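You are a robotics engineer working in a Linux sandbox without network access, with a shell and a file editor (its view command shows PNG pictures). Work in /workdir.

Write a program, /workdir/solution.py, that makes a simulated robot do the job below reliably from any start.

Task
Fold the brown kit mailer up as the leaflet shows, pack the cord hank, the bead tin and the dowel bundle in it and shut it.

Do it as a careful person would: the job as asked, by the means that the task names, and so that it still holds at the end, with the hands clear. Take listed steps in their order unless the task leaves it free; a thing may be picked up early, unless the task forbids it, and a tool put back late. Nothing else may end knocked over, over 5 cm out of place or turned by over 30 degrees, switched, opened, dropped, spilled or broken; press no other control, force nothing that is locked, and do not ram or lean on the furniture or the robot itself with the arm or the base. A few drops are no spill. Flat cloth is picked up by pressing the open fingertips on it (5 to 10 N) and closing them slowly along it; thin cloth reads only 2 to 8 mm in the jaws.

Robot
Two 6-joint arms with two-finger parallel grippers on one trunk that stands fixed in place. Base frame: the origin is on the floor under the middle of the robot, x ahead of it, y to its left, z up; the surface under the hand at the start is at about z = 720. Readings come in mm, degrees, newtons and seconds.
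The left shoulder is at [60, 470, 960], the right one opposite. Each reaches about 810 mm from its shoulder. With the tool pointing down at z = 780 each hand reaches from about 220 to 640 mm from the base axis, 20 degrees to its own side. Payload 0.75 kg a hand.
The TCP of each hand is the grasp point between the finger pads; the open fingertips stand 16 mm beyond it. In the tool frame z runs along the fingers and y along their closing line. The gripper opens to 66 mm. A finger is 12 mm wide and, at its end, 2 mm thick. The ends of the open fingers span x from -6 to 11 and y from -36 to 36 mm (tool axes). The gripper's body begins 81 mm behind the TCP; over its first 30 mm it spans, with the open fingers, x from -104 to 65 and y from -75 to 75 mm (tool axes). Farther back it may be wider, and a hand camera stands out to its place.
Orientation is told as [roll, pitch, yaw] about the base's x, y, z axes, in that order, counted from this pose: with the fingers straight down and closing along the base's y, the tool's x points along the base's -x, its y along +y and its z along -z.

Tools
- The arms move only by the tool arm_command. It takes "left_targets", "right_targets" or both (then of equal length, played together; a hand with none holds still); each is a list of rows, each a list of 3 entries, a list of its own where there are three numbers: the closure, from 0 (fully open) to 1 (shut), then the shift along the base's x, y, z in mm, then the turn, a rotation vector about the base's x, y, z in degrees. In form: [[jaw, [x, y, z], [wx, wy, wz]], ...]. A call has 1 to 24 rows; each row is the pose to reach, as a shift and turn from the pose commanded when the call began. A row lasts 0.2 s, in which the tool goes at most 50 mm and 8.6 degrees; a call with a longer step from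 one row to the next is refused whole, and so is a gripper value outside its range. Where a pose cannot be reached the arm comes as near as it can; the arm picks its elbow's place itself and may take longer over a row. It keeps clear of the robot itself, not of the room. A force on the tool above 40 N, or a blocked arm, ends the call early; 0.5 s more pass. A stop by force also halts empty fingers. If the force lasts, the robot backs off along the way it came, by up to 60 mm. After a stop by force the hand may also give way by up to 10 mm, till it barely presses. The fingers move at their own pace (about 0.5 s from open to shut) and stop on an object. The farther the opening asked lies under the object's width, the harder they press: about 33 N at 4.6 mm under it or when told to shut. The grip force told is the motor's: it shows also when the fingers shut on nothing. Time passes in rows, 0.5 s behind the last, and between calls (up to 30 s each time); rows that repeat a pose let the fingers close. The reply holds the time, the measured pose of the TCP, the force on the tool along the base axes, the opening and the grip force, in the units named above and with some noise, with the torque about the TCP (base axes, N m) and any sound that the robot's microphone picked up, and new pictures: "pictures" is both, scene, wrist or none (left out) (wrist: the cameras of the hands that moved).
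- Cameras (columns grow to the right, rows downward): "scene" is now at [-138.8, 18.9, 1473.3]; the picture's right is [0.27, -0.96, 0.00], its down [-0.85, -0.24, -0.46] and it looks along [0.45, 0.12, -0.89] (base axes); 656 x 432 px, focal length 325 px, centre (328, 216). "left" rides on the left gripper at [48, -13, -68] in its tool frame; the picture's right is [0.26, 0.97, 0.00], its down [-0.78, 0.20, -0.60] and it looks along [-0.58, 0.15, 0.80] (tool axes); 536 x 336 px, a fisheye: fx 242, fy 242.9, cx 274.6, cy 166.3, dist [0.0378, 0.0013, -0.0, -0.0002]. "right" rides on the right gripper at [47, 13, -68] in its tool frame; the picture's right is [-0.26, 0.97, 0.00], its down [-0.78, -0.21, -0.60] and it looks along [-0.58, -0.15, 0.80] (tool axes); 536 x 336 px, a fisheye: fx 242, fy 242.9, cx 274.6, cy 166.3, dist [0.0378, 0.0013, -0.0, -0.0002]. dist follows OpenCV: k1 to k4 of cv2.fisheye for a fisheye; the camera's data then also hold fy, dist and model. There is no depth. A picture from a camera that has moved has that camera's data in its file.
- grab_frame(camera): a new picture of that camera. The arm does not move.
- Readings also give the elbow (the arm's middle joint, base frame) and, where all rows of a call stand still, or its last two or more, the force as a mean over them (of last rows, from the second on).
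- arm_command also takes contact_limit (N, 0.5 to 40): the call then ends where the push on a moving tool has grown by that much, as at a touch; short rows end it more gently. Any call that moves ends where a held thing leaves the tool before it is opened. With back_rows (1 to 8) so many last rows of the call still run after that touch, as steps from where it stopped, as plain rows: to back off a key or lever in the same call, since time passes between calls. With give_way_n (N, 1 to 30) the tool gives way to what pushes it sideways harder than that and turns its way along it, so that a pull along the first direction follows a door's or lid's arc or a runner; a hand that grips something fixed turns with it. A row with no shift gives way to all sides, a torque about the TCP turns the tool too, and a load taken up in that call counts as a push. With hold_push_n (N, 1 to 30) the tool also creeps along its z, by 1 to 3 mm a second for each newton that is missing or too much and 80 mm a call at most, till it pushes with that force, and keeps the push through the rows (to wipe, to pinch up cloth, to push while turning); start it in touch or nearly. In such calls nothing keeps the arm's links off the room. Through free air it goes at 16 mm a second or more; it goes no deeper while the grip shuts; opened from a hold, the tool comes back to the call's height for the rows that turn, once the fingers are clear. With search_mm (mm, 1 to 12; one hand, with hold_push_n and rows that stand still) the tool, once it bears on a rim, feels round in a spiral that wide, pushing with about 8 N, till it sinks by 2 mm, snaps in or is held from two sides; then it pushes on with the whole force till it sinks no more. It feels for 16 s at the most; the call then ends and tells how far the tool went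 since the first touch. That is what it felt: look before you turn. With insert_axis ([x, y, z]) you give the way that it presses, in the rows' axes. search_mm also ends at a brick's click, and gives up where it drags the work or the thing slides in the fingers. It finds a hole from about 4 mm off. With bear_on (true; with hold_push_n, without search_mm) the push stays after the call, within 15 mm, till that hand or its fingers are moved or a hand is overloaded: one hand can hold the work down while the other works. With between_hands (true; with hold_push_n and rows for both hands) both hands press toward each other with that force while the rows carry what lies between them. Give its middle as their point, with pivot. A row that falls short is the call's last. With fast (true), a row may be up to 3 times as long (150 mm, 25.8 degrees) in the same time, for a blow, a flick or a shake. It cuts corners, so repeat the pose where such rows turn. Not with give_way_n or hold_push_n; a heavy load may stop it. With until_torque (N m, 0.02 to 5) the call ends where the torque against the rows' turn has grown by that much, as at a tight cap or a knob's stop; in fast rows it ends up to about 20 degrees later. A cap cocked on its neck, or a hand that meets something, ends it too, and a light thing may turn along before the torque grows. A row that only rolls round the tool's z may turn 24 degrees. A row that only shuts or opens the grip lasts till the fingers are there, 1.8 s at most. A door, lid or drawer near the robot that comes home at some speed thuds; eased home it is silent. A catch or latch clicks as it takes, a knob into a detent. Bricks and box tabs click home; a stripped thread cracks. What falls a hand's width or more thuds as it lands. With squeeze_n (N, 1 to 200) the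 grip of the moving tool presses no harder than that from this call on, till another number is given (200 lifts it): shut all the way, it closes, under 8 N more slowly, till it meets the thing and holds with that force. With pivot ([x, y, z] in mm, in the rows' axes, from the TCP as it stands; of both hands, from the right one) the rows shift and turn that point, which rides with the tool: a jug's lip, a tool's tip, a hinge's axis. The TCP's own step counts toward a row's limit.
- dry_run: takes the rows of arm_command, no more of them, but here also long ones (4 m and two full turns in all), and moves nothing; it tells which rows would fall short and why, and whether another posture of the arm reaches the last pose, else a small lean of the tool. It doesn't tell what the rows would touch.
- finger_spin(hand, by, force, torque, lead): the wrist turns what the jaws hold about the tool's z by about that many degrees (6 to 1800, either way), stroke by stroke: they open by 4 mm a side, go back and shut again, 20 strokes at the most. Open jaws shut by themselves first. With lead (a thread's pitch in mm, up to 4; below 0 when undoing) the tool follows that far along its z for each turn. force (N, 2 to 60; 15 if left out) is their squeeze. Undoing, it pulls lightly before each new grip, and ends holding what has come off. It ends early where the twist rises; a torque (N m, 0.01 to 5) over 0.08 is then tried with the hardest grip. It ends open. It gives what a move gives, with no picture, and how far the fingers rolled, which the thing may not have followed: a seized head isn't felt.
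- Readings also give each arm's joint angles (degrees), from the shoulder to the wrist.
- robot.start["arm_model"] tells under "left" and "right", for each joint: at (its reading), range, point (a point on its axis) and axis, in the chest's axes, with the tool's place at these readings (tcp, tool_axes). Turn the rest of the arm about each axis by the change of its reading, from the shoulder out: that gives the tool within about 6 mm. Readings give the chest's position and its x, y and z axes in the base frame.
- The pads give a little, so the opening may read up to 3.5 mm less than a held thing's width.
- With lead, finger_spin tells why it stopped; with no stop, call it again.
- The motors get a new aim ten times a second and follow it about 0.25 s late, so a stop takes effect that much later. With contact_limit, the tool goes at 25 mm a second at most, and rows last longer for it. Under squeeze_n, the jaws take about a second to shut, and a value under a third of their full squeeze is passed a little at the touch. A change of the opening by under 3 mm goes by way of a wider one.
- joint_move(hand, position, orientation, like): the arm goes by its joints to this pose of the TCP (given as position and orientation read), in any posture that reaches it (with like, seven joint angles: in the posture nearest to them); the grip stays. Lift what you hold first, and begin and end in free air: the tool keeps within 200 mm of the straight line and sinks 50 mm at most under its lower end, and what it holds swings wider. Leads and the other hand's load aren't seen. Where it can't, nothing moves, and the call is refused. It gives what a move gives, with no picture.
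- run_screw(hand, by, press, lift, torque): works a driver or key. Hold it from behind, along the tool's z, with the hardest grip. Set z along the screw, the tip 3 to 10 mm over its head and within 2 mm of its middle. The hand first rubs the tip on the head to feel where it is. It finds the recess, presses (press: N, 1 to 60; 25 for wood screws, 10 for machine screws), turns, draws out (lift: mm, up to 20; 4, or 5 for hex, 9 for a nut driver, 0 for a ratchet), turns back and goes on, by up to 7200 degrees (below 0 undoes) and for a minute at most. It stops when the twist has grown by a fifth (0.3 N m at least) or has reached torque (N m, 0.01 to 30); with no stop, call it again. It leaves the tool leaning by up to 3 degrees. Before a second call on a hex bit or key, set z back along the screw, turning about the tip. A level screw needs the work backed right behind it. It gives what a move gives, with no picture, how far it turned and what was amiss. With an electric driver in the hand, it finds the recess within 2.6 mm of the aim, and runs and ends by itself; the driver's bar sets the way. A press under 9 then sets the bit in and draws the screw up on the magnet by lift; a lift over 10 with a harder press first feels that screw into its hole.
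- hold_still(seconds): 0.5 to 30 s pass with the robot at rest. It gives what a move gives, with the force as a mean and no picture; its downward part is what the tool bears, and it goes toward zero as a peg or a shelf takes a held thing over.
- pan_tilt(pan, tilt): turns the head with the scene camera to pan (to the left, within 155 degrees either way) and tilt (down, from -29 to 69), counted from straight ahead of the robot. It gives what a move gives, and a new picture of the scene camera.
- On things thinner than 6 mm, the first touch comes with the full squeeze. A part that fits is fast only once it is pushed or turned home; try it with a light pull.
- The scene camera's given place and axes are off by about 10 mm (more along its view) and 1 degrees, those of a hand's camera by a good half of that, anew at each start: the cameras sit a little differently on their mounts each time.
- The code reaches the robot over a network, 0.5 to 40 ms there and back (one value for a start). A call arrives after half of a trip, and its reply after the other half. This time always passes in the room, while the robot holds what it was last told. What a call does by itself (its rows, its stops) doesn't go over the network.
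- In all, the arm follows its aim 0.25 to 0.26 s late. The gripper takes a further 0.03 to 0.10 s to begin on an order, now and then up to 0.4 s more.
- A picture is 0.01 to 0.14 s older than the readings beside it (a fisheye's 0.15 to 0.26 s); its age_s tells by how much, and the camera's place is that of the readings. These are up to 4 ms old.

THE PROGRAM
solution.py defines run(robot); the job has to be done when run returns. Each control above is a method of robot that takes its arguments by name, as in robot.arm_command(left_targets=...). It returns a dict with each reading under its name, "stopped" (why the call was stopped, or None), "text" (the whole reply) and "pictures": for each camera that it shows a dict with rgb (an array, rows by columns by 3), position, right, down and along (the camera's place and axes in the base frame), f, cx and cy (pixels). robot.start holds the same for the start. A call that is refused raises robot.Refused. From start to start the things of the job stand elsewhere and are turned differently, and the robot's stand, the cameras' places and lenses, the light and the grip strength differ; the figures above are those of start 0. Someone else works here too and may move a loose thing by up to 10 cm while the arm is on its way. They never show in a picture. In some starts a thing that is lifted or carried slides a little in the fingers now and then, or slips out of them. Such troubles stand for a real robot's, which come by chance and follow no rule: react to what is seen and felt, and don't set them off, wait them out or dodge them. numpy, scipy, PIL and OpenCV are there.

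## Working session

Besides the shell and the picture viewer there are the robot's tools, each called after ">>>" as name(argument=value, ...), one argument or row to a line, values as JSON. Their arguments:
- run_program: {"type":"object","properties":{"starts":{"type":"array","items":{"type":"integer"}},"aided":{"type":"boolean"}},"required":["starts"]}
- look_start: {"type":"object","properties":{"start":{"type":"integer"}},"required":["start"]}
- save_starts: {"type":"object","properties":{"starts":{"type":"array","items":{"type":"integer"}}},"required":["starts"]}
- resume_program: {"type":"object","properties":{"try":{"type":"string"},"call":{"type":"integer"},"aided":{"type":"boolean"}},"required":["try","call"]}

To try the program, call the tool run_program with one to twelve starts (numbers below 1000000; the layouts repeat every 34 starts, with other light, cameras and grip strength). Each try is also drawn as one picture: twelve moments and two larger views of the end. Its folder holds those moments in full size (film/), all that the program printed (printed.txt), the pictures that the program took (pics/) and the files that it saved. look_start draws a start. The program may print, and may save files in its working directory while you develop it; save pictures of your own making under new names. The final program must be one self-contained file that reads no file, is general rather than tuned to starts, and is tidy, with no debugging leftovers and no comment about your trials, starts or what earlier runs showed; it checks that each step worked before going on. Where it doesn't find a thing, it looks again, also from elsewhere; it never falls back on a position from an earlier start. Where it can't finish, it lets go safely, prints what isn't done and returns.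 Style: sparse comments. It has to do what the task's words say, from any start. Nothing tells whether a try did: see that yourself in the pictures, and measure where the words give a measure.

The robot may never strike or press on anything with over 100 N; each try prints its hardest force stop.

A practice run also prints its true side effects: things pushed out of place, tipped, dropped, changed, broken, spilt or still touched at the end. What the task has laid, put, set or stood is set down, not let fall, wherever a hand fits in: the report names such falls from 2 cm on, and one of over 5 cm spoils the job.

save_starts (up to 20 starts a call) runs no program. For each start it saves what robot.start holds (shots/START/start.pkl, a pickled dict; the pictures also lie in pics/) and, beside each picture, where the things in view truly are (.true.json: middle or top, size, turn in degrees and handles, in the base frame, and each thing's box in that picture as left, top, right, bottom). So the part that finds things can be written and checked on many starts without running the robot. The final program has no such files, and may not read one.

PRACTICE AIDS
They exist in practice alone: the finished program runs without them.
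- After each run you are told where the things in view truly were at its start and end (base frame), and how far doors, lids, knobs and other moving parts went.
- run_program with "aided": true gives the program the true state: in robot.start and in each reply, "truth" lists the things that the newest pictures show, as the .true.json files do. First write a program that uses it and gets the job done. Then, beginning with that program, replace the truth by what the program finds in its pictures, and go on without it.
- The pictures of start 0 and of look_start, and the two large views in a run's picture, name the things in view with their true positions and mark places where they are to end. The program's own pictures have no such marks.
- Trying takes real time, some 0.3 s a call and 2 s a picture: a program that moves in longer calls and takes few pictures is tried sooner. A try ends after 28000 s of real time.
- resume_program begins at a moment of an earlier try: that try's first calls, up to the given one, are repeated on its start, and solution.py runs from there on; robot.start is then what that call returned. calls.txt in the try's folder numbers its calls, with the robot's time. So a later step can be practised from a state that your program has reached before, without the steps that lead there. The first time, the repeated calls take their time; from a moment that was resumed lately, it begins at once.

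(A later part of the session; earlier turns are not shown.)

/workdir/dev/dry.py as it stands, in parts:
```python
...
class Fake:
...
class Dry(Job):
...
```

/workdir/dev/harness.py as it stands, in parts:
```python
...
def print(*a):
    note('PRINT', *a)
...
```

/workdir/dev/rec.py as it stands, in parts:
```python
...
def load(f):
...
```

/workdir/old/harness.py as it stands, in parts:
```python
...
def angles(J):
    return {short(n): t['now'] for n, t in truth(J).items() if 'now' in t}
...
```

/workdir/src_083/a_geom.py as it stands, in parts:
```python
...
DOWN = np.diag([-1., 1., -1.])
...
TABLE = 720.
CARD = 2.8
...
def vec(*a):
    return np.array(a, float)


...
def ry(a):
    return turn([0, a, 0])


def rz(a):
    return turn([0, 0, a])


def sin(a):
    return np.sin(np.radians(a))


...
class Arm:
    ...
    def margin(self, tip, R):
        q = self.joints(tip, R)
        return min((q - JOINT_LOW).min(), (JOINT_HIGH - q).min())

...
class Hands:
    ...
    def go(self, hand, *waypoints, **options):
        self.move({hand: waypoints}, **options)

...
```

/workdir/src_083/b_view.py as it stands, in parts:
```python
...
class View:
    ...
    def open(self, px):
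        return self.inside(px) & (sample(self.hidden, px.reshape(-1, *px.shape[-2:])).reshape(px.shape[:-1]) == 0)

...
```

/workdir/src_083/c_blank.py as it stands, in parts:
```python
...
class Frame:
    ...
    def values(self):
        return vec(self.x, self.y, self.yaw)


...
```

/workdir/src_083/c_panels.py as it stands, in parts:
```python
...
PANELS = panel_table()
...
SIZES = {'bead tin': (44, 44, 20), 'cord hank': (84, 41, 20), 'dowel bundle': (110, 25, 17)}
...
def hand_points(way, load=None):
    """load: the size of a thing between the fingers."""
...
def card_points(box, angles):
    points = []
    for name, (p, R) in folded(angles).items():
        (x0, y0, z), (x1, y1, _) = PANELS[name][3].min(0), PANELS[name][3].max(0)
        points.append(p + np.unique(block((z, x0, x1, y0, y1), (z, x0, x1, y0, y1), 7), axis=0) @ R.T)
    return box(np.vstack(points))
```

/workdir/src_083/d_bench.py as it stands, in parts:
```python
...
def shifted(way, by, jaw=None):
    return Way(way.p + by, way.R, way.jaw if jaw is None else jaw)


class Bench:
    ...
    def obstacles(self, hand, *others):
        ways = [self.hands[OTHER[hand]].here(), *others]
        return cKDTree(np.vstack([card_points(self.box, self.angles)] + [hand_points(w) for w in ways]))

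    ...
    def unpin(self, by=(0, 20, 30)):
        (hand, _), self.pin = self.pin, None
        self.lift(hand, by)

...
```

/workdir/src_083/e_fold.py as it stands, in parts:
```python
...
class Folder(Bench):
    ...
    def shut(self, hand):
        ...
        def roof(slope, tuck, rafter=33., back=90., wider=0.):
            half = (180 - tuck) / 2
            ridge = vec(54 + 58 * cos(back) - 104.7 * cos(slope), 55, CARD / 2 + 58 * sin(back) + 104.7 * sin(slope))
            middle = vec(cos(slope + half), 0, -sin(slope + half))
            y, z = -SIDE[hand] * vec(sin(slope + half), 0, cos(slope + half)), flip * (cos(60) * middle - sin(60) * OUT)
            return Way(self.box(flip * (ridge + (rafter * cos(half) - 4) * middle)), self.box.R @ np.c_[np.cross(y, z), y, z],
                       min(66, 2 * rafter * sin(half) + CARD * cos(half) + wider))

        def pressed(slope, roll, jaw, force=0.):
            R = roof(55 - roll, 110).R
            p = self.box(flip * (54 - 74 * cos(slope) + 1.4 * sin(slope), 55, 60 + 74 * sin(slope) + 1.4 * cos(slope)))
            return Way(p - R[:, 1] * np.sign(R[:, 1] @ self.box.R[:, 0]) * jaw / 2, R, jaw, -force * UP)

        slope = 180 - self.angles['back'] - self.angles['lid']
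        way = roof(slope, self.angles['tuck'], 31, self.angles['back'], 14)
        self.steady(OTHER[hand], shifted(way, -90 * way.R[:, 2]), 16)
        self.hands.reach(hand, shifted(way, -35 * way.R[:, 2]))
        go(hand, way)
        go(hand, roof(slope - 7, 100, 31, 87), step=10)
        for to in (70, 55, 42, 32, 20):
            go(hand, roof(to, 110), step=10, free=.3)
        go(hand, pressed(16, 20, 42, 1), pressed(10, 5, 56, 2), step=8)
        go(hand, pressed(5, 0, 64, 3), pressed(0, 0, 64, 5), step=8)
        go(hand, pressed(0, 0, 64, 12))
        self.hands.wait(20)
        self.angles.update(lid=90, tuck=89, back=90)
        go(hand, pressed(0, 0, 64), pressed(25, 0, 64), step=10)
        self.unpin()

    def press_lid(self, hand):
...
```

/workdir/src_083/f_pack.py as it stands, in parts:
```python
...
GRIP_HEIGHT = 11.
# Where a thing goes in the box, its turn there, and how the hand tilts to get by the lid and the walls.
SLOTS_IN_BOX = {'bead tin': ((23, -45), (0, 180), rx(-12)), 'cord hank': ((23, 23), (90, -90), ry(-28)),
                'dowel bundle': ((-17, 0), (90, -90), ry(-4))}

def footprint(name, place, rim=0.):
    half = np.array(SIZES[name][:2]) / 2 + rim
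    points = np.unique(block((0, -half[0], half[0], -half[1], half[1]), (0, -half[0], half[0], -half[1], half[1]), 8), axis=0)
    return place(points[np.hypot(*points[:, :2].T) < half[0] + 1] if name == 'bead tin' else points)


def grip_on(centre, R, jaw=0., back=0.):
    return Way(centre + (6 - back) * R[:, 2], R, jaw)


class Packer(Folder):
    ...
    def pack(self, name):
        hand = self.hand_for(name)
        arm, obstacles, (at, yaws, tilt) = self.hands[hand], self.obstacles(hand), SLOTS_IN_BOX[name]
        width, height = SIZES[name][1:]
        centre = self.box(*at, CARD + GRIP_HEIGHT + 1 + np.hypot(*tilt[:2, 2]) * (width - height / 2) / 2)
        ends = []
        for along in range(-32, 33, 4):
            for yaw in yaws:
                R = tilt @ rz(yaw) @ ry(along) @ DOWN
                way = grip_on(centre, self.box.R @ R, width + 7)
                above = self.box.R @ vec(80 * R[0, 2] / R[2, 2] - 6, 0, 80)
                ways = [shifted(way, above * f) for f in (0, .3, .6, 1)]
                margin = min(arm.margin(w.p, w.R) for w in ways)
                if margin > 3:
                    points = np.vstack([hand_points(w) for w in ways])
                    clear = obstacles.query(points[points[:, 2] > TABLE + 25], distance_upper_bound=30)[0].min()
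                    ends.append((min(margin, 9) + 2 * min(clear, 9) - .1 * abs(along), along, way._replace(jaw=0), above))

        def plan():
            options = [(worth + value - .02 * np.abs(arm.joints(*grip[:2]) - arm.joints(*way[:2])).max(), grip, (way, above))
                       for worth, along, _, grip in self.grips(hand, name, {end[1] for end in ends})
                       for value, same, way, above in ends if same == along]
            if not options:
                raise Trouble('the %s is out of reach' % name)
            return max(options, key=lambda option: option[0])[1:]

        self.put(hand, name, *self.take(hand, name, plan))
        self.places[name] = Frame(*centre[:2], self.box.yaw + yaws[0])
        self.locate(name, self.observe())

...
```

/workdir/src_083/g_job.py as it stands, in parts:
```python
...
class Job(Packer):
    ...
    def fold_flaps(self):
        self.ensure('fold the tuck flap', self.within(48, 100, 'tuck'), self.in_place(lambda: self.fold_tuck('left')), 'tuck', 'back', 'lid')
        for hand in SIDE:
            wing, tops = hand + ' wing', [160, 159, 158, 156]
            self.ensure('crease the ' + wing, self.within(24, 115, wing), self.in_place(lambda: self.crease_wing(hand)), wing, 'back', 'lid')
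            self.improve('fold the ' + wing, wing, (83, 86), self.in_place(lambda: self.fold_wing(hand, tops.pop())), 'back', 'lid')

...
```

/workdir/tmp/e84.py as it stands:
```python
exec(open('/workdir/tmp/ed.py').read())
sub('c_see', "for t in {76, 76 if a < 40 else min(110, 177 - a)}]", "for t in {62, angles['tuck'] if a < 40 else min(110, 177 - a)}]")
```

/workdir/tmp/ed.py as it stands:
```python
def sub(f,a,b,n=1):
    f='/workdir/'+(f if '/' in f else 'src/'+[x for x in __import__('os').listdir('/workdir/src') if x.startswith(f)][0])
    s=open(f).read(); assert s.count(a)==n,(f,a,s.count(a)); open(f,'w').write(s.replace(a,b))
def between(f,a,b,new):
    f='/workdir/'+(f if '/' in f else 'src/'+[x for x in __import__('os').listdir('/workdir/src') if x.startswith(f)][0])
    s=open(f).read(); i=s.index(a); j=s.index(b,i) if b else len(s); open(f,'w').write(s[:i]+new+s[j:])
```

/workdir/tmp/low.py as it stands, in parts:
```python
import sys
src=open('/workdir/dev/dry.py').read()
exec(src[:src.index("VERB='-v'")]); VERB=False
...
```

```bash
cd /workdir && cat > tmp/e85.py <<'E'
exec(open('/workdir/tmp/ed.py').read())
between('f_p', "SLOTS_IN_BOX = ", "\n\n\ndef footprint", """SLOTS_IN_BOX = {'cord hank': ((23, 25), -28), 'bead tin': ((22, -48), -24), 'dowel bundle': ((-17, 0), -4)}""")
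sub('f_p', "# Where a thing goes in the box, its turn there, and how the hand tilts to get by the lid and the walls.", "# Where a thing goes in the box, and how the hand tilts to get by the lid.")
sub('f_p', "(at, yaws, tilt) = self", "(at, tilt) = self")
sub('f_p', "np.hypot(*tilt[:2, 2]) * (width", "sin(-tilt) * (width")
sub('f_p', "for yaw in yaws:\n                R = tilt @", "for yaw in (90, -90):\n                R = ry(tilt) @")
sub('f_p', "self.box.yaw + yaws[0])", "self.box.yaw + 90)")
sub('e_f', """        for to in (70, 55, 42, 32, 20):
            go(hand, roof(to, 110), step=10, free=.3)
""", """        for to in (70, 55, 42, 32, 20):
            go(hand, roof(to, 110), step=10, free=.3)
            if to == 32:
                self.unpin((0, 30, 25))
""")
sub('e_f', """        go(hand, pressed(0, 0, 64), pressed(25, 0, 64), step=10)
        self.unpin()
""", """        go(hand, pressed(0, 0, 64), pressed(25, 0, 64), step=10)
""")
sub('g_j', "[160, 159, 158, 156]", "[160, 158, 155, 150]")
E
python3 tmp/e85.py && sed -i 's/^        def plan():\n            options/XX/' src/f_pack.py && cat > tmp/slots.py <<'E'
import sys
sys.argv=['x','99']
src=open('/workdir/dev/dry.py').read()
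exec(src[:src.index('VERB=')])
st=pickle.load(open('/workdir/shots/0/start.pkl','rb')); r=Fake(st); J=r.J=Dry(r)
J.angles.update({k:90 for k in PANELS if 'ear' in k or k.split()[-1] in('outer','top','inner')}); J.angles.update(front=85,back=85,lid=2)
for box in (Frame(402,10,0),Frame(410,-35,-4),Frame(390,-30,5),Frame(395,25,5)):
  J.box=box
  for name,at,tilt,hand in (('cord hank',(23,25),-28,'left'),('cord hank',(23,-25),-28,'left'),('bead tin',(22,-48),-24,'left'),('bead tin',(22,-48),-28,'left'),('bead tin',(22,48),-28,'left'),('bead tin',(22,48),-24,'left')):
    arm=J.hands[hand]; obstacles=cKDTree(card_points(J.box,J.angles)); width,height=SIZES[name][1:]
    centre=J.box(*at,CARD+GRIP_HEIGHT+1+sin(-tilt)*(width-height/2)/2); ends=[]
    for along in range(-32,33,4):
        for yaw in (90,-90):
            R=ry(tilt)@rz(yaw)@ry(along)@DOWN; way=grip_on(centre,J.box.R@R,width+7); above=J.box.R@vec(80*R[0,2]/R[2,2]-6,0,80)
            ways=[shifted(way,above*f) for f in (0,.3,.6,1)]; margin=min(arm.margin(w.p,w.R) for w in ways)
            if margin>3:
                P=np.vstack([hand_points(w) for w in ways]); clear=obstacles.query(P[P[:,2]>TABLE+25],distance_upper_bound=30)[0].min()
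                ends.append((round(min(margin,9)+2*min(clear,9)-.1*abs(along),1),along,yaw,int(margin),round(clear,1)))
    print(box.values(),name,at,tilt,[tuple(map(float,e)) for e in sorted(ends)[::-1][:3]],len(ends))
E
python3 tmp/slots.py
```

```text
[402.  10.   0.] cord hank (23, 25) -28 [(20.1, 0.0, -90.0, 19.0, 5.6), (18.5, 8.0, -90.0, 14.0, 5.2), (18.4, -8.0, -90.0, 22.0, 5.1)] 14
[402.  10.   0.] cord hank (23, -25) -28 [(20.2, 0.0, -90.0, 10.0, 5.6), (18.7, -4.0, -90.0, 13.0, 5.0), (18.2, -12.0, -90.0, 17.0, 5.2)] 18
[402.  10.   0.] bead tin (22, -48) -24 [(23.6, 4.0, 90.0, 9.0, 7.5), (23.3, -8.0, -90.0, 11.0, 7.5), (22.7, -4.0, -90.0, 8.0, 7.5)] 16
[402.  10.   0.] bead tin (22, -48) -28 [(16.7, -4.0, -90.0, 9.0, 4.0), (15.7, 0.0, 90.0, 6.0, 4.8), (15.4, 0.0, -90.0, 5.0, 4.9)] 16
[402.  10.   0.] bead tin (22, 48) -28 [(18.7, 0.0, -90.0, 22.0, 4.8), (16.2, -4.0, -90.0, 24.0, 3.8), (16.0, 4.0, -90.0, 20.0, 3.7)] 13
[402.  10.   0.] bead tin (22, 48) -24 [(24.0, 0.0, -90.0, 22.0, 7.5), (23.6, 4.0, -90.0, 19.0, 7.5), (22.9, 0.0, 90.0, 7.0, 7.5)] 24
[410. -35.  -4.] cord hank (23, 25) -28 [(20.2, 0.0, 90.0, 9.0, 5.6), (20.1, 0.0, -90.0, 11.0, 5.6), (18.7, -4.0, 90.0, 9.0, 5.0)] 18
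[410. -35.  -4.] cord hank (23, -25) -28 [(18.2, -12.0, -90.0, 9.0, 5.2), (18.1, 8.0, 90.0, 8.0, 5.2), (18.0, 16.0, 90.0, 12.0, 5.3)] 14
[410. -35.  -4.] bead tin (22, -48) -24 [(16.9, -16.0, -90.0, 6.0, 6.0), (16.3, 12.0, 90.0, 4.0, 6.3), (16.1, -12.0, -90.0, 3.0, 7.0)] 12
[410. -35.  -4.] bead tin (22, -48) -28 [(13.1, 16.0, 90.0, 8.0, 3.0), (12.9, -20.0, -90.0, 9.0, 2.9), (12.7, 20.0, 90.0, 10.0, 2.8)] 13
[410. -35.  -4.] bead tin (22, 48) -28 [(18.7, 0.0, -90.0, 15.0, 4.8), (17.8, 0.0, 90.0, 8.0, 4.9), (16.4, 4.0, 90.0, 8.0, 4.2)] 19
[410. -35.  -4.] bead tin (22, 48) -24 [(24.0, 0.0, 90.0, 14.0, 7.5), (24.0, 0.0, -90.0, 14.0, 7.5), (23.6, 4.0, -90.0, 12.0, 7.5)] 21
[390. -30.   5.] cord hank (23, 25) -28 [(20.1, 0.0, -90.0, 12.0, 5.6), (18.4, -8.0, -90.0, 17.0, 5.1), (18.3, 4.0, -90.0, 9.0, 4.9)] 9
[390. -30.   5.] cord hank (23, -25) -28 [(18.2, -12.0, -90.0, 11.0, 5.2), (17.1, -8.0, -90.0, 8.0, 4.9), (17.0, -20.0, -90.0, 15.0, 5.0)] 7
[390. -30.   5.] bead tin (22, -48) -24 [(18.6, -16.0, -90.0, 8.0, 6.0), (17.8, 12.0, 90.0, 6.0, 6.3), (17.7, -12.0, -90.0, 4.0, 7.0)] 12
[390. -30.   5.] bead tin (22, -48) -28 [(13.0, -16.0, -90.0, 8.0, 2.9), (12.9, -20.0, -90.0, 11.0, 2.9), (11.5, -12.0, -90.0, 5.0, 3.5)] 6
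[390. -30.   5.] bead tin (22, 48) -28 [(18.7, 0.0, -90.0, 17.0, 4.8), (16.2, -4.0, -90.0, 19.0, 3.8), (16.0, 4.0, -90.0, 14.0, 3.7)] 12
[390. -30.   5.] bead tin (22, 48) -24 [(24.0, 0.0, -90.0, 16.0, 7.5), (23.6, 4.0, -90.0, 14.0, 7.5), (22.6, 8.0, -90.0, 10.0, 7.2)] 13
[395.  25.   5.] cord hank (23, 25) -28 [(20.1, 0.0, -90.0, 21.0, 5.6), (18.5, 8.0, -90.0, 16.0, 5.2), (18.4, -8.0, -90.0, 24.0, 5.1)] 11
[395.  25.   5.] cord hank (23, -25) -28 [(20.2, 0.0, -90.0, 12.0, 5.6), (18.7, -4.0, -90.0, 15.0, 5.0), (18.5, 4.0, -90.0, 9.0, 5.0)] 9
[395.  25.   5.] bead tin (22, -48) -24 [(23.6, -4.0, -90.0, 10.0, 7.5), (23.3, -8.0, -90.0, 13.0, 7.5), (22.3, 0.0, -90.0, 7.0, 7.5)] 17
[395.  25.   5.] bead tin (22, -48) -28 [(17.8, 0.0, -90.0, 8.0, 4.9), (16.7, -4.0, -90.0, 11.0, 4.0), (14.8, -12.0, -90.0, 16.0, 3.5)] 9
[395.  25.   5.] bead tin (22, 48) -28 [(18.7, 0.0, -90.0, 24.0, 4.8), (16.2, -4.0, -90.0, 26.0, 3.8), (16.0, 4.0, -90.0, 22.0, 3.7)] 14
[395.  25.   5.] bead tin (22, 48) -24 [(24.0, 0.0, -90.0, 24.0, 7.5), (23.6, 4.0, -90.0, 22.0, 7.5), (22.6, 8.0, -90.0, 19.0, 7.2)] 15
```

```bash
cd /workdir && ls && wc -l src/*.py && cat src/f_pack.py
```

```text
__pycache__
build.sh
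dev
mk.py
old
pics
runs
shots
solution.py
src
src_083
start0
tmp
  272 src/a_geom.py
  105 src/b_view.py
  171 src/c_blank.py
   79 src/c_panels.py
  209 src/c_see.py
   81 src/c_things.py
  221 src/d_bench.py
  460 src/e_fold.py
  181 src/f_pack.py
  151 src/g_job.py
 1930 total


# ---------------------------------------------------------------- packing

WORK_AREA = (215, -520), (690, 520)
LOOKOUTS = [(430, 380, 240, 90), (500, 270, 230, 180), (430, 220, 240, 90), (340, 270, 260, 0)]  # x, y, height, roll
GRIP_HEIGHT = 11.
# Where a thing goes in the box, and how the hand tilts to get by the lid.
SLOTS_IN_BOX = {'cord hank': ((23, 25), -28), 'bead tin': ((22, -48), -24), 'dowel bundle': ((-17, 0), -4)}


def footprint(name, place, rim=0.):
    half = np.array(SIZES[name][:2]) / 2 + rim
    points = np.unique(block((0, -half[0], half[0], -half[1], half[1]), (0, -half[0], half[0], -half[1], half[1]), 8), axis=0)
    return place(points[np.hypot(*points[:, :2].T) < half[0] + 1] if name == 'bead tin' else points)


def grip_on(centre, R, jaw=0., back=0.):
    return Way(centre + (6 - back) * R[:, 2], R, jaw)


class Packer(Folder):
    def look_about(self, x, y, z, roll):
        goals = {h: Way(vec(x, y * SIDE[h], TABLE + z), attitude(SIDE[h], roll=roll), 66) for h in SIDE}
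        return self.views(goals) + [self.look_down()]

    def search(self, names, views):
        """Looks from one place after another till the things show clearly."""
        for lookout, needed in zip(LOOKOUTS, (.72, .66, .6, .5)):
            views = views + self.look_about(*lookout)
            found = {name: find_thing(views, name, *WORK_AREA) for name in names}
            score, name = min((score, name) for name, (score, _) in found.items())
            if score > needed:
                self.places.update({name: place for name, (_, place) in found.items()})
                return views
        raise Trouble('the %s is not to be seen' % name)

    def survey(self):
        clutter = find_clutter(self.search(SIZES, self.look_about(*LOOKOUTS[-1])), *WORK_AREA)
        things = np.vstack([footprint(name, place) for name, place in self.places.items()])
        self.clutter = clutter[cKDTree(things).query(clutter)[0] > 20]
        self.far = max(self.far, things[:, 0].max())

    def locate(self, name, views):
        """Finds a thing in the box, else near where it was, else anywhere."""
        for at, reach, needed in ((self.box.origin, (50, 85), .55), (self.places[name].origin, (130, 130), .7)):
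            score, place = find_thing(views, name, at[:2] - reach, at[:2] + reach)
            if score > needed:
                self.places[name] = place
                return
        self.search([name], views)

    def grips(self, hand, name, tilts):
        """Ways to take a thing, the best first: (worth, tilt along it, its turn, tool axes)."""
        arm, place, found = self.hands[hand], self.places[name], []
        centre, jaw, obstacles = place(0, 0, GRIP_HEIGHT), min(66, SIZES[name][1] + 24), self.obstacles(hand)
        near = [footprint(n, p) + 14 * UP for n, p in self.places.items() if n != name]
        near = cKDTree(np.vstack(near + [np.zeros((1, 3))]))
        for yaw in range(0, 360, 20) if name == 'bead tin' else (place.yaw, place.yaw + 180):
            for along in tilts:
                for across in (0, 8, -8, 16, -16):
                    R = rz(yaw) @ rx(across) @ ry(along) @ DOWN
                    ways = [grip_on(centre + abs(sin(across)) * jaw / 3 * UP, R, jaw, back) for back in (0, 45, 100)]
                    margin = min(arm.margin(w.p, w.R) for w in ways)
                    if margin > 2:
                        room = min(self.room(ways, obstacles, -20), 3 * near.query(hand_points(ways[0]))[0].min() - 9)
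                        found.append((min(margin, 9) + min(room, 14) - .7 * abs(across), along, yaw, ways[0]))
                        break
        return sorted(found, key=lambda g: -g[0])

    def take(self, hand, name, plan):
        """plan gives the grip and what goes with it. It is made anew where the thing is not as last seen."""
        for _ in range(4):
            was, (way, rest) = self.places[name], plan()
            hover = shifted(way, way.R @ (20, 0, -100), 66)
            if self.hands[hand].margin(hover.p, hover.R) < 2:
                hover = shifted(way, -100 * way.R[:, 2], 66)
            self.locate(name, self.views({hand: hover}))
            now = self.places[name]
            twist = 0 if name == 'bead tin' else wrap(now.yaw - was.yaw, 180)
            if np.linalg.norm(now.origin - was.origin) < 14 and abs(twist) < 12:
                break
        else:
            raise Trouble('the %s does not stay in its place' % name)
        way = Way(now.origin + rz(twist) @ (way.p - was.origin), rz(twist) @ way.R, way.jaw)
        self.travel({hand: shifted(way, -70 * way.R[:, 2])})
        self.hands.reach(hand, shifted(way, -32 * way.R[:, 2]))
        self.hands.go(hand, way, step=14, free=.6)
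        self.hands.go(hand, way._replace(jaw=0), rest=4, squeeze_n=20)
        self.check_grip(hand, name)
        self.hands.carrying, self.taken = name, (hand, name, way._replace(jaw=0))
        self.hands.go(hand, shifted(way, 42 * UP, 0), step=20)
        return rest

    def check_grip(self, hand, name):
        if not -9 < self.hands[hand].gap - SIZES[name][1] < 6:
            raise Trouble('the %s is not in the fingers' % name)

    def put(self, hand, name, way, above):
        self.travel({hand: shifted(way, above)})
        self.hands.reach(hand, shifted(way, above * .8))
        self.check_grip(hand, name)
        self.hands.go(hand, way, step=16, free=.6)
        self.check_grip(hand, name)
        self.hands.carrying = None
        jaw = self.hands[hand].gap + 8
        self.hands.go(hand, way._replace(jaw=jaw), rest=2)
        self.hands.go(hand, shifted(way, above, jaw), step=25)

    def put_back(self):
        """What is still in the fingers goes back to where it lay."""
        if self.hands.carrying:
            hand, name, way = self.taken
            with suppress(Trouble, self.robot.Refused):
                self.check_grip(hand, name)
                self.put(hand, name, way, 42 * UP)

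    def hand_for(self, name):
        return 'left' if self.places[name].y > 0 else 'right'

    def pack(self, name):
        hand = self.hand_for(name)
        arm, obstacles, (at, tilt) = self.hands[hand], self.obstacles(hand), SLOTS_IN_BOX[name]
        width, height = SIZES[name][1:]
        centre = self.box(*at, CARD + GRIP_HEIGHT + 1 + sin(-tilt) * (width - height / 2) / 2)
        ends = []
        for along in range(-32, 33, 4):
            for yaw in (90, -90):
                R = ry(tilt) @ rz(yaw) @ ry(along) @ DOWN
                way = grip_on(centre, self.box.R @ R, width + 7)
                above = self.box.R @ vec(80 * R[0, 2] / R[2, 2] - 6, 0, 80)
                ways = [shifted(way, above * f) for f in (0, .3, .6, 1)]
                margin = min(arm.margin(w.p, w.R) for w in ways)
                if margin > 3:
                    points = np.vstack([hand_points(w) for w in ways])
                    clear = obstacles.query(points[points[:, 2] > TABLE + 25], distance_upper_bound=30)[0].min()
                    ends.append((min(margin, 9) + 2 * min(clear, 9) - .1 * abs(along), along, way._replace(jaw=0), above))

        def plan():
            options = [(worth + value - .02 * np.abs(arm.joints(*grip[:2]) - arm.joints(*way[:2])).max(), grip, (way, above))
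                       for worth, along, _, grip in self.grips(hand, name, {end[1] for end in ends})
                       for value, same, way, above in ends if same == along]
            if not options:
                raise Trouble('the %s is out of reach' % name)
            return max(options, key=lambda option: option[0])[1:]

        self.put(hand, name, *self.take(hand, name, plan))
        self.places[name] = Frame(*centre[:2], self.box.yaw + 90)
        self.locate(name, self.observe())

    def park(self, name, busy):
        """Sets a thing down where the work does not need the table. busy: points that have to stay free."""
        hand = self.hand_for(name)
        arm = self.hands[hand]

        def plan():
            place = self.places[name]
            others = [footprint(n, p, 10) for n, p in self.places.items() if n != name]
            free = cKDTree(np.vstack([busy, self.clutter] + others))
            spots = []
            for x in np.arange(270, 570, 10.):
                for y in np.arange(170, 430, 10.) * SIDE[hand]:
                    for yaw in (0, 45, 90, 135) if name != 'bead tin' else (0,):
                        points = footprint(name, Frame(x, y, yaw))
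                        room = min(free.query(points)[0].min(), self.far + 8 - points[:, 0].max(), points[:, 0].min() - 245)
                        stretch = np.linalg.norm((shoulder(hand) - (x, y, 0))[:2])
                        spots.append((min(room, 16) - .01 * np.hypot(x - place.x, y - place.y) - .1 * max(0, stretch - 530), x, y, yaw))
            grips = self.grips(hand, name, range(-32, 33, 8))
            for _, along, grip_yaw, grip in sorted(grips, key=lambda g: .1 * abs(g[1]) - g[0])[:12]:
                for _, x, y, yaw in sorted(spots, reverse=True)[:6]:
                    turns = [yaw, yaw + 180] if name != 'bead tin' else [grip_yaw + t for t in (0, 30, -30, 60, -60)]
                    for to in sorted(turns, key=lambda t: abs(wrap(t - grip_yaw))):
                        swing = rz(to - grip_yaw)
                        way = Way(vec(x, y, TABLE + .5) + swing @ (grip.p - place.origin), swing @ grip.R, 0)
                        if min(arm.margin(way.p + z * UP, way.R) for z in (0, 45)) > 4:
                            return grip, (way, Frame(x, y, yaw))
            raise Trouble('the %s cannot be moved out of the way' % name)

        way, place = self.take(hand, name, plan)
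        self.put(hand, name, way, 42 * UP)
        self.places[name] = place
```

```bash
cd /workdir && cat src/g_job.py && cat mk.py && diff -r src src_083 | head -80
```

```text
# ---------------------------------------------------------------- the job

class Job(Packer):
    def try_once(self, what, act, panels=()):
        """Does a step as far as it goes, then looks at what has come of it."""
        try:
            act()
        except (Trouble, self.robot.Refused) as trouble:
            print('%s: %s' % (what, trouble))
            self.withdraw()
        self.observe(*panels)

    def attempt(self, what, done, act, panels, tries):
        for _ in range(tries):
            if not done():
                self.try_once(what, act, panels)
        return done()

    def ensure(self, what, done, act, *panels, tries=4):
        if not self.attempt(what, done, act, panels, tries):
            raise Trouble('could not ' + what)

    def within(self, low, high, *panels):
        return lambda: all(low <= self.angles[name] <= high for name in panels)

    def improve(self, what, panel, least, act, *others):
        """least: the angle that will do, and the one that is worth a second try."""
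        self.attempt(what, self.within(least[1], 115, panel), act, (panel, *others), 2)
        self.ensure(what, self.within(least[0], 115, panel), act, panel, *others, tries=2)

    def slide_to(self, goal):
        slide, near = (self.carry, vec(16, 28, 6)) if self.angles['front'] > 70 else (self.drag, vec(10, 15, 3.5))
        self.attempt('slide the mailer into place', lambda: (np.abs(self.box.values() - goal.values()) < near).all(),
                     lambda: slide(goal), (), 3)

    def in_place(self, act, stand=1):
        """The same act, once the mailer is where the hands reach best."""
        def placed():
            self.slide_to(self.stands[stand])
            act()
        return placed

    def set_up(self):
        for last in (False, False, True):
            try:
                self.calibrate()
                break
            except Trouble:
                if last:
                    raise
        self.survey()
        y = np.clip(self.box.y, -20, 10)
        self.stands = Frame(np.clip(self.box.x, 308, 320), y, 0), Frame(402, y, 0)

    def clear_table(self):
        first, second = self.stands
        blank = (card_points(Frame(0, 0, 0), {}) * (1, 1, 0))[::3]
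        busy = np.vstack([Frame(*(self.box.values() * (1 - f) + first.values() * f))(blank) for f in np.linspace(0, 1, 6)] +
                         [second(block((0, -130, 85, -265, 265), (0, -130, 85, -265, 265))),
                          first(block((0, 140, 205, -250, 0), (0, 140, 205, -250, 0)))])
        tree = cKDTree(busy)
        for name in sorted(SIZES, key=lambda name: -SIZES[name][0]):
            def clear():
                place = self.places[name]
                stretch = np.linalg.norm((place.origin - shoulder(self.hand_for(name)))[:2])
                return tree.query(footprint(name, place))[0].min() > 7 and stretch < 575
            self.handle(name, 'move the %s out of the way' % name, clear, lambda: self.park(name, busy))

    def handle(self, name, what, done, act):
        for _ in range(6):
            if done():
                return
            try:
                act()
            except (Trouble, self.robot.Refused) as trouble:
                print('%s: %s' % (what, trouble))
                self.put_back()
                self.withdraw()
                self.locate(name, self.observe())
        if not done():
            raise Trouble('could not ' + what)

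    def raise_walls(self):
        self.ensure('lift the lid', self.within(25, 100, 'back'), self.in_place(self.lift_lid, 0), 'back', 'lid', 'right wing', tries=7)
        self.ensure('raise the back wall', self.within(75, 100, 'back'), self.in_place(self.raise_back), 'back', 'lid', 'right wing')
        self.ensure('lift the front wall', self.within(24, 100, 'front'), self.in_place(self.lift_front), 'front', 'right front ear', tries=7)
        self.improve('raise the front wall', 'front', (76, 82), self.raise_front, 'right front ear', 'left front ear')

    def turn_in_ears(self):
        for hand in ('right', 'left'):
            ears = {wall: '%s %s ear' % (hand, wall) for wall in ('back', 'front')}
            turn_in = self.in_place(lambda: self.turn_ears(hand, [wall for wall, ear in ears.items() if self.angles[ear] < 74]))
            self.ensure('turn in the %s ears' % hand, self.within(74, 100, *ears.values()), turn_in, *ears, *ears.values())
        self.try_once('square the walls', lambda: self.square_walls('left'), ('front', 'back'))

    def roll_sides(self):
        for hand in ('right', 'left'):
            parts = [hand + ' ' + part for part in ('outer', 'top', 'inner')]

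            def rolled():
                return hand in self.latched and self.angles[parts[0]] > 78 and sum(map(self.angles.get, parts[1:])) > 150

            self.ensure('roll the %s wall' % hand, rolled, self.in_place(lambda: self.roll_side(hand)), *parts, tries=12)
            self.fixed.update(dict.fromkeys(parts + [hand + ' front ear', hand + ' back ear'], 90.))
            self.try_once('seat the %s wall' % hand, lambda: self.seat_side(hand))

    def packed(self, name):
        return (np.abs(self.box.local(self.places[name].origin)[:2]) < (48, 78)).all()

    def pack_things(self):
        for name in SLOTS_IN_BOX:
            self.handle(name, 'pack the ' + name, lambda: self.packed(name), lambda: self.pack(name))

    def fold_flaps(self):
        self.ensure('fold the tuck flap', self.within(48, 100, 'tuck'), self.in_place(lambda: self.fold_tuck('left')), 'tuck', 'back', 'lid')
        for hand in SIDE:
            wing, tops = hand + ' wing', [160, 158, 155, 150]
            self.ensure('crease the ' + wing, self.within(24, 115, wing), self.in_place(lambda: self.crease_wing(hand)), wing, 'back', 'lid')
            self.improve('fold the ' + wing, wing, (83, 86), self.in_place(lambda: self.fold_wing(hand, tops.pop())), 'back', 'lid')

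    def shut_lid(self):
        def close():
            hand = 'left' if self.box.yaw < 6 else 'right'
            if self.angles['lid'] > 68:
                return self.press_lid(hand)
            if self.angles['lid'] > 18:
                self.try_once('open the lid again', self.in_place(lambda: self.fold_tuck('left')), ('lid', 'tuck', 'back'))
                self.fold_flaps()
            self.in_place(lambda: self.shut(hand))()

        self.attempt('shut the lid', self.within(89, 105, 'lid'), close, ('lid', 'tuck'), 3)
        self.ensure('shut the lid', self.within(86, 105, 'lid'), close, 'lid', 'tuck', tries=2)

    STEPS = [('find the mailer and the things', set_up), ('clear the table', clear_table),
             ('raise the front and back walls', raise_walls), ('turn in the ears', turn_in_ears),
             ('roll the side walls', roll_sides), ('pack the things', pack_things),
             ('fold the wings and the tuck flap', fold_flaps), ('shut the lid', shut_lid)]


def run(robot):
    job = Job(robot)
    for i, (_, step) in enumerate(Job.STEPS):
        try:
            step(job)
        except (Trouble, robot.Refused) as trouble:
            job.withdraw()
            print('Stopped: %s. Not done: %s.' % (trouble, '; '.join(what for what, _ in Job.STEPS[i:])))
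            return
    print('The mailer is folded, packed and shut.')
#!/usr/bin/env python3
"mk.py final | mk.py [see=bi] [last=7] [exp=x1] [from=063:120]"
import sys,glob,base64,pickle,py_compile
s=''.join(open(f).read() for f in sorted(glob.glob('/workdir/src/*.py')))
if sys.argv[1:]!=['final']:
    o=dict(a.split('=') for a in sys.argv[1:]); r=None
    for one in o['from'].split(',') if 'from' in o else []:
        run,call=one.split(':'); d=sorted(glob.glob('/workdir/runs/%s*'%run),key=len)[0]; cps=pickle.load(open(d+'/cps.pkl','rb'))
        if int(call) not in cps: sys.exit('checkpoints: %s'%sorted(cps))
        r=(r or [])+[(int(call),base64.b64encode(cps[int(call)]).decode())]
    s+=open('/workdir/dev/harness.py').read()+'RESUME=%r\nSEEING=%r\nLAST=%s\nCALLS=%s\n'%(r,o.get('see',''),o.get('last',9),o.get('calls',700))
    if 'exp' in o: s+=open('/workdir/dev/%s.py'%o['exp']).read()
open('/workdir/solution.py','w').write(s); py_compile.compile('/workdir/solution.py',doraise=True)
diff -r src/e_fold.py src_083/e_fold.py
443,444d442
<             if to == 32:
<                 self.unpin((0, 30, 25))
450a449
>         self.unpin()
diff -r src/f_pack.py src_083/f_pack.py
8,9c8,10
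< # Where a thing goes in the box, and how the hand tilts to get by the lid.
< SLOTS_IN_BOX = {'cord hank': ((23, 25), -28), 'bead tin': ((22, -48), -24), 'dowel bundle': ((-17, 0), -4)}
---
> # Where a thing goes in the box, its turn there, and how the hand tilts to get by the lid and the walls.
> SLOTS_IN_BOX = {'bead tin': ((23, -45), (0, 180), rx(-12)), 'cord hank': ((23, 23), (90, -90), ry(-28)),
>                 'dowel bundle': ((-17, 0), (90, -90), ry(-4))}
123c124
<         arm, obstacles, (at, tilt) = self.hands[hand], self.obstacles(hand), SLOTS_IN_BOX[name]
---
>         arm, obstacles, (at, yaws, tilt) = self.hands[hand], self.obstacles(hand), SLOTS_IN_BOX[name]
125c126
<         centre = self.box(*at, CARD + GRIP_HEIGHT + 1 + sin(-tilt) * (width - height / 2) / 2)
---
>         centre = self.box(*at, CARD + GRIP_HEIGHT + 1 + np.hypot(*tilt[:2, 2]) * (width - height / 2) / 2)
128,129c129,130
<             for yaw in (90, -90):
<                 R = ry(tilt) @ rz(yaw) @ ry(along) @ DOWN
---
>             for yaw in yaws:
>                 R = tilt @ rz(yaw) @ ry(along) @ DOWN
148c149
<         self.places[name] = Frame(*centre[:2], self.box.yaw + 90)
---
>         self.places[name] = Frame(*centre[:2], self.box.yaw + yaws[0])
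diff -r src/g_job.py src_083/g_job.py
119c119
<             wing, tops = hand + ' wing', [160, 158, 155, 150]
---
>             wing, tops = hand + ' wing', [160, 159, 158, 156]
```

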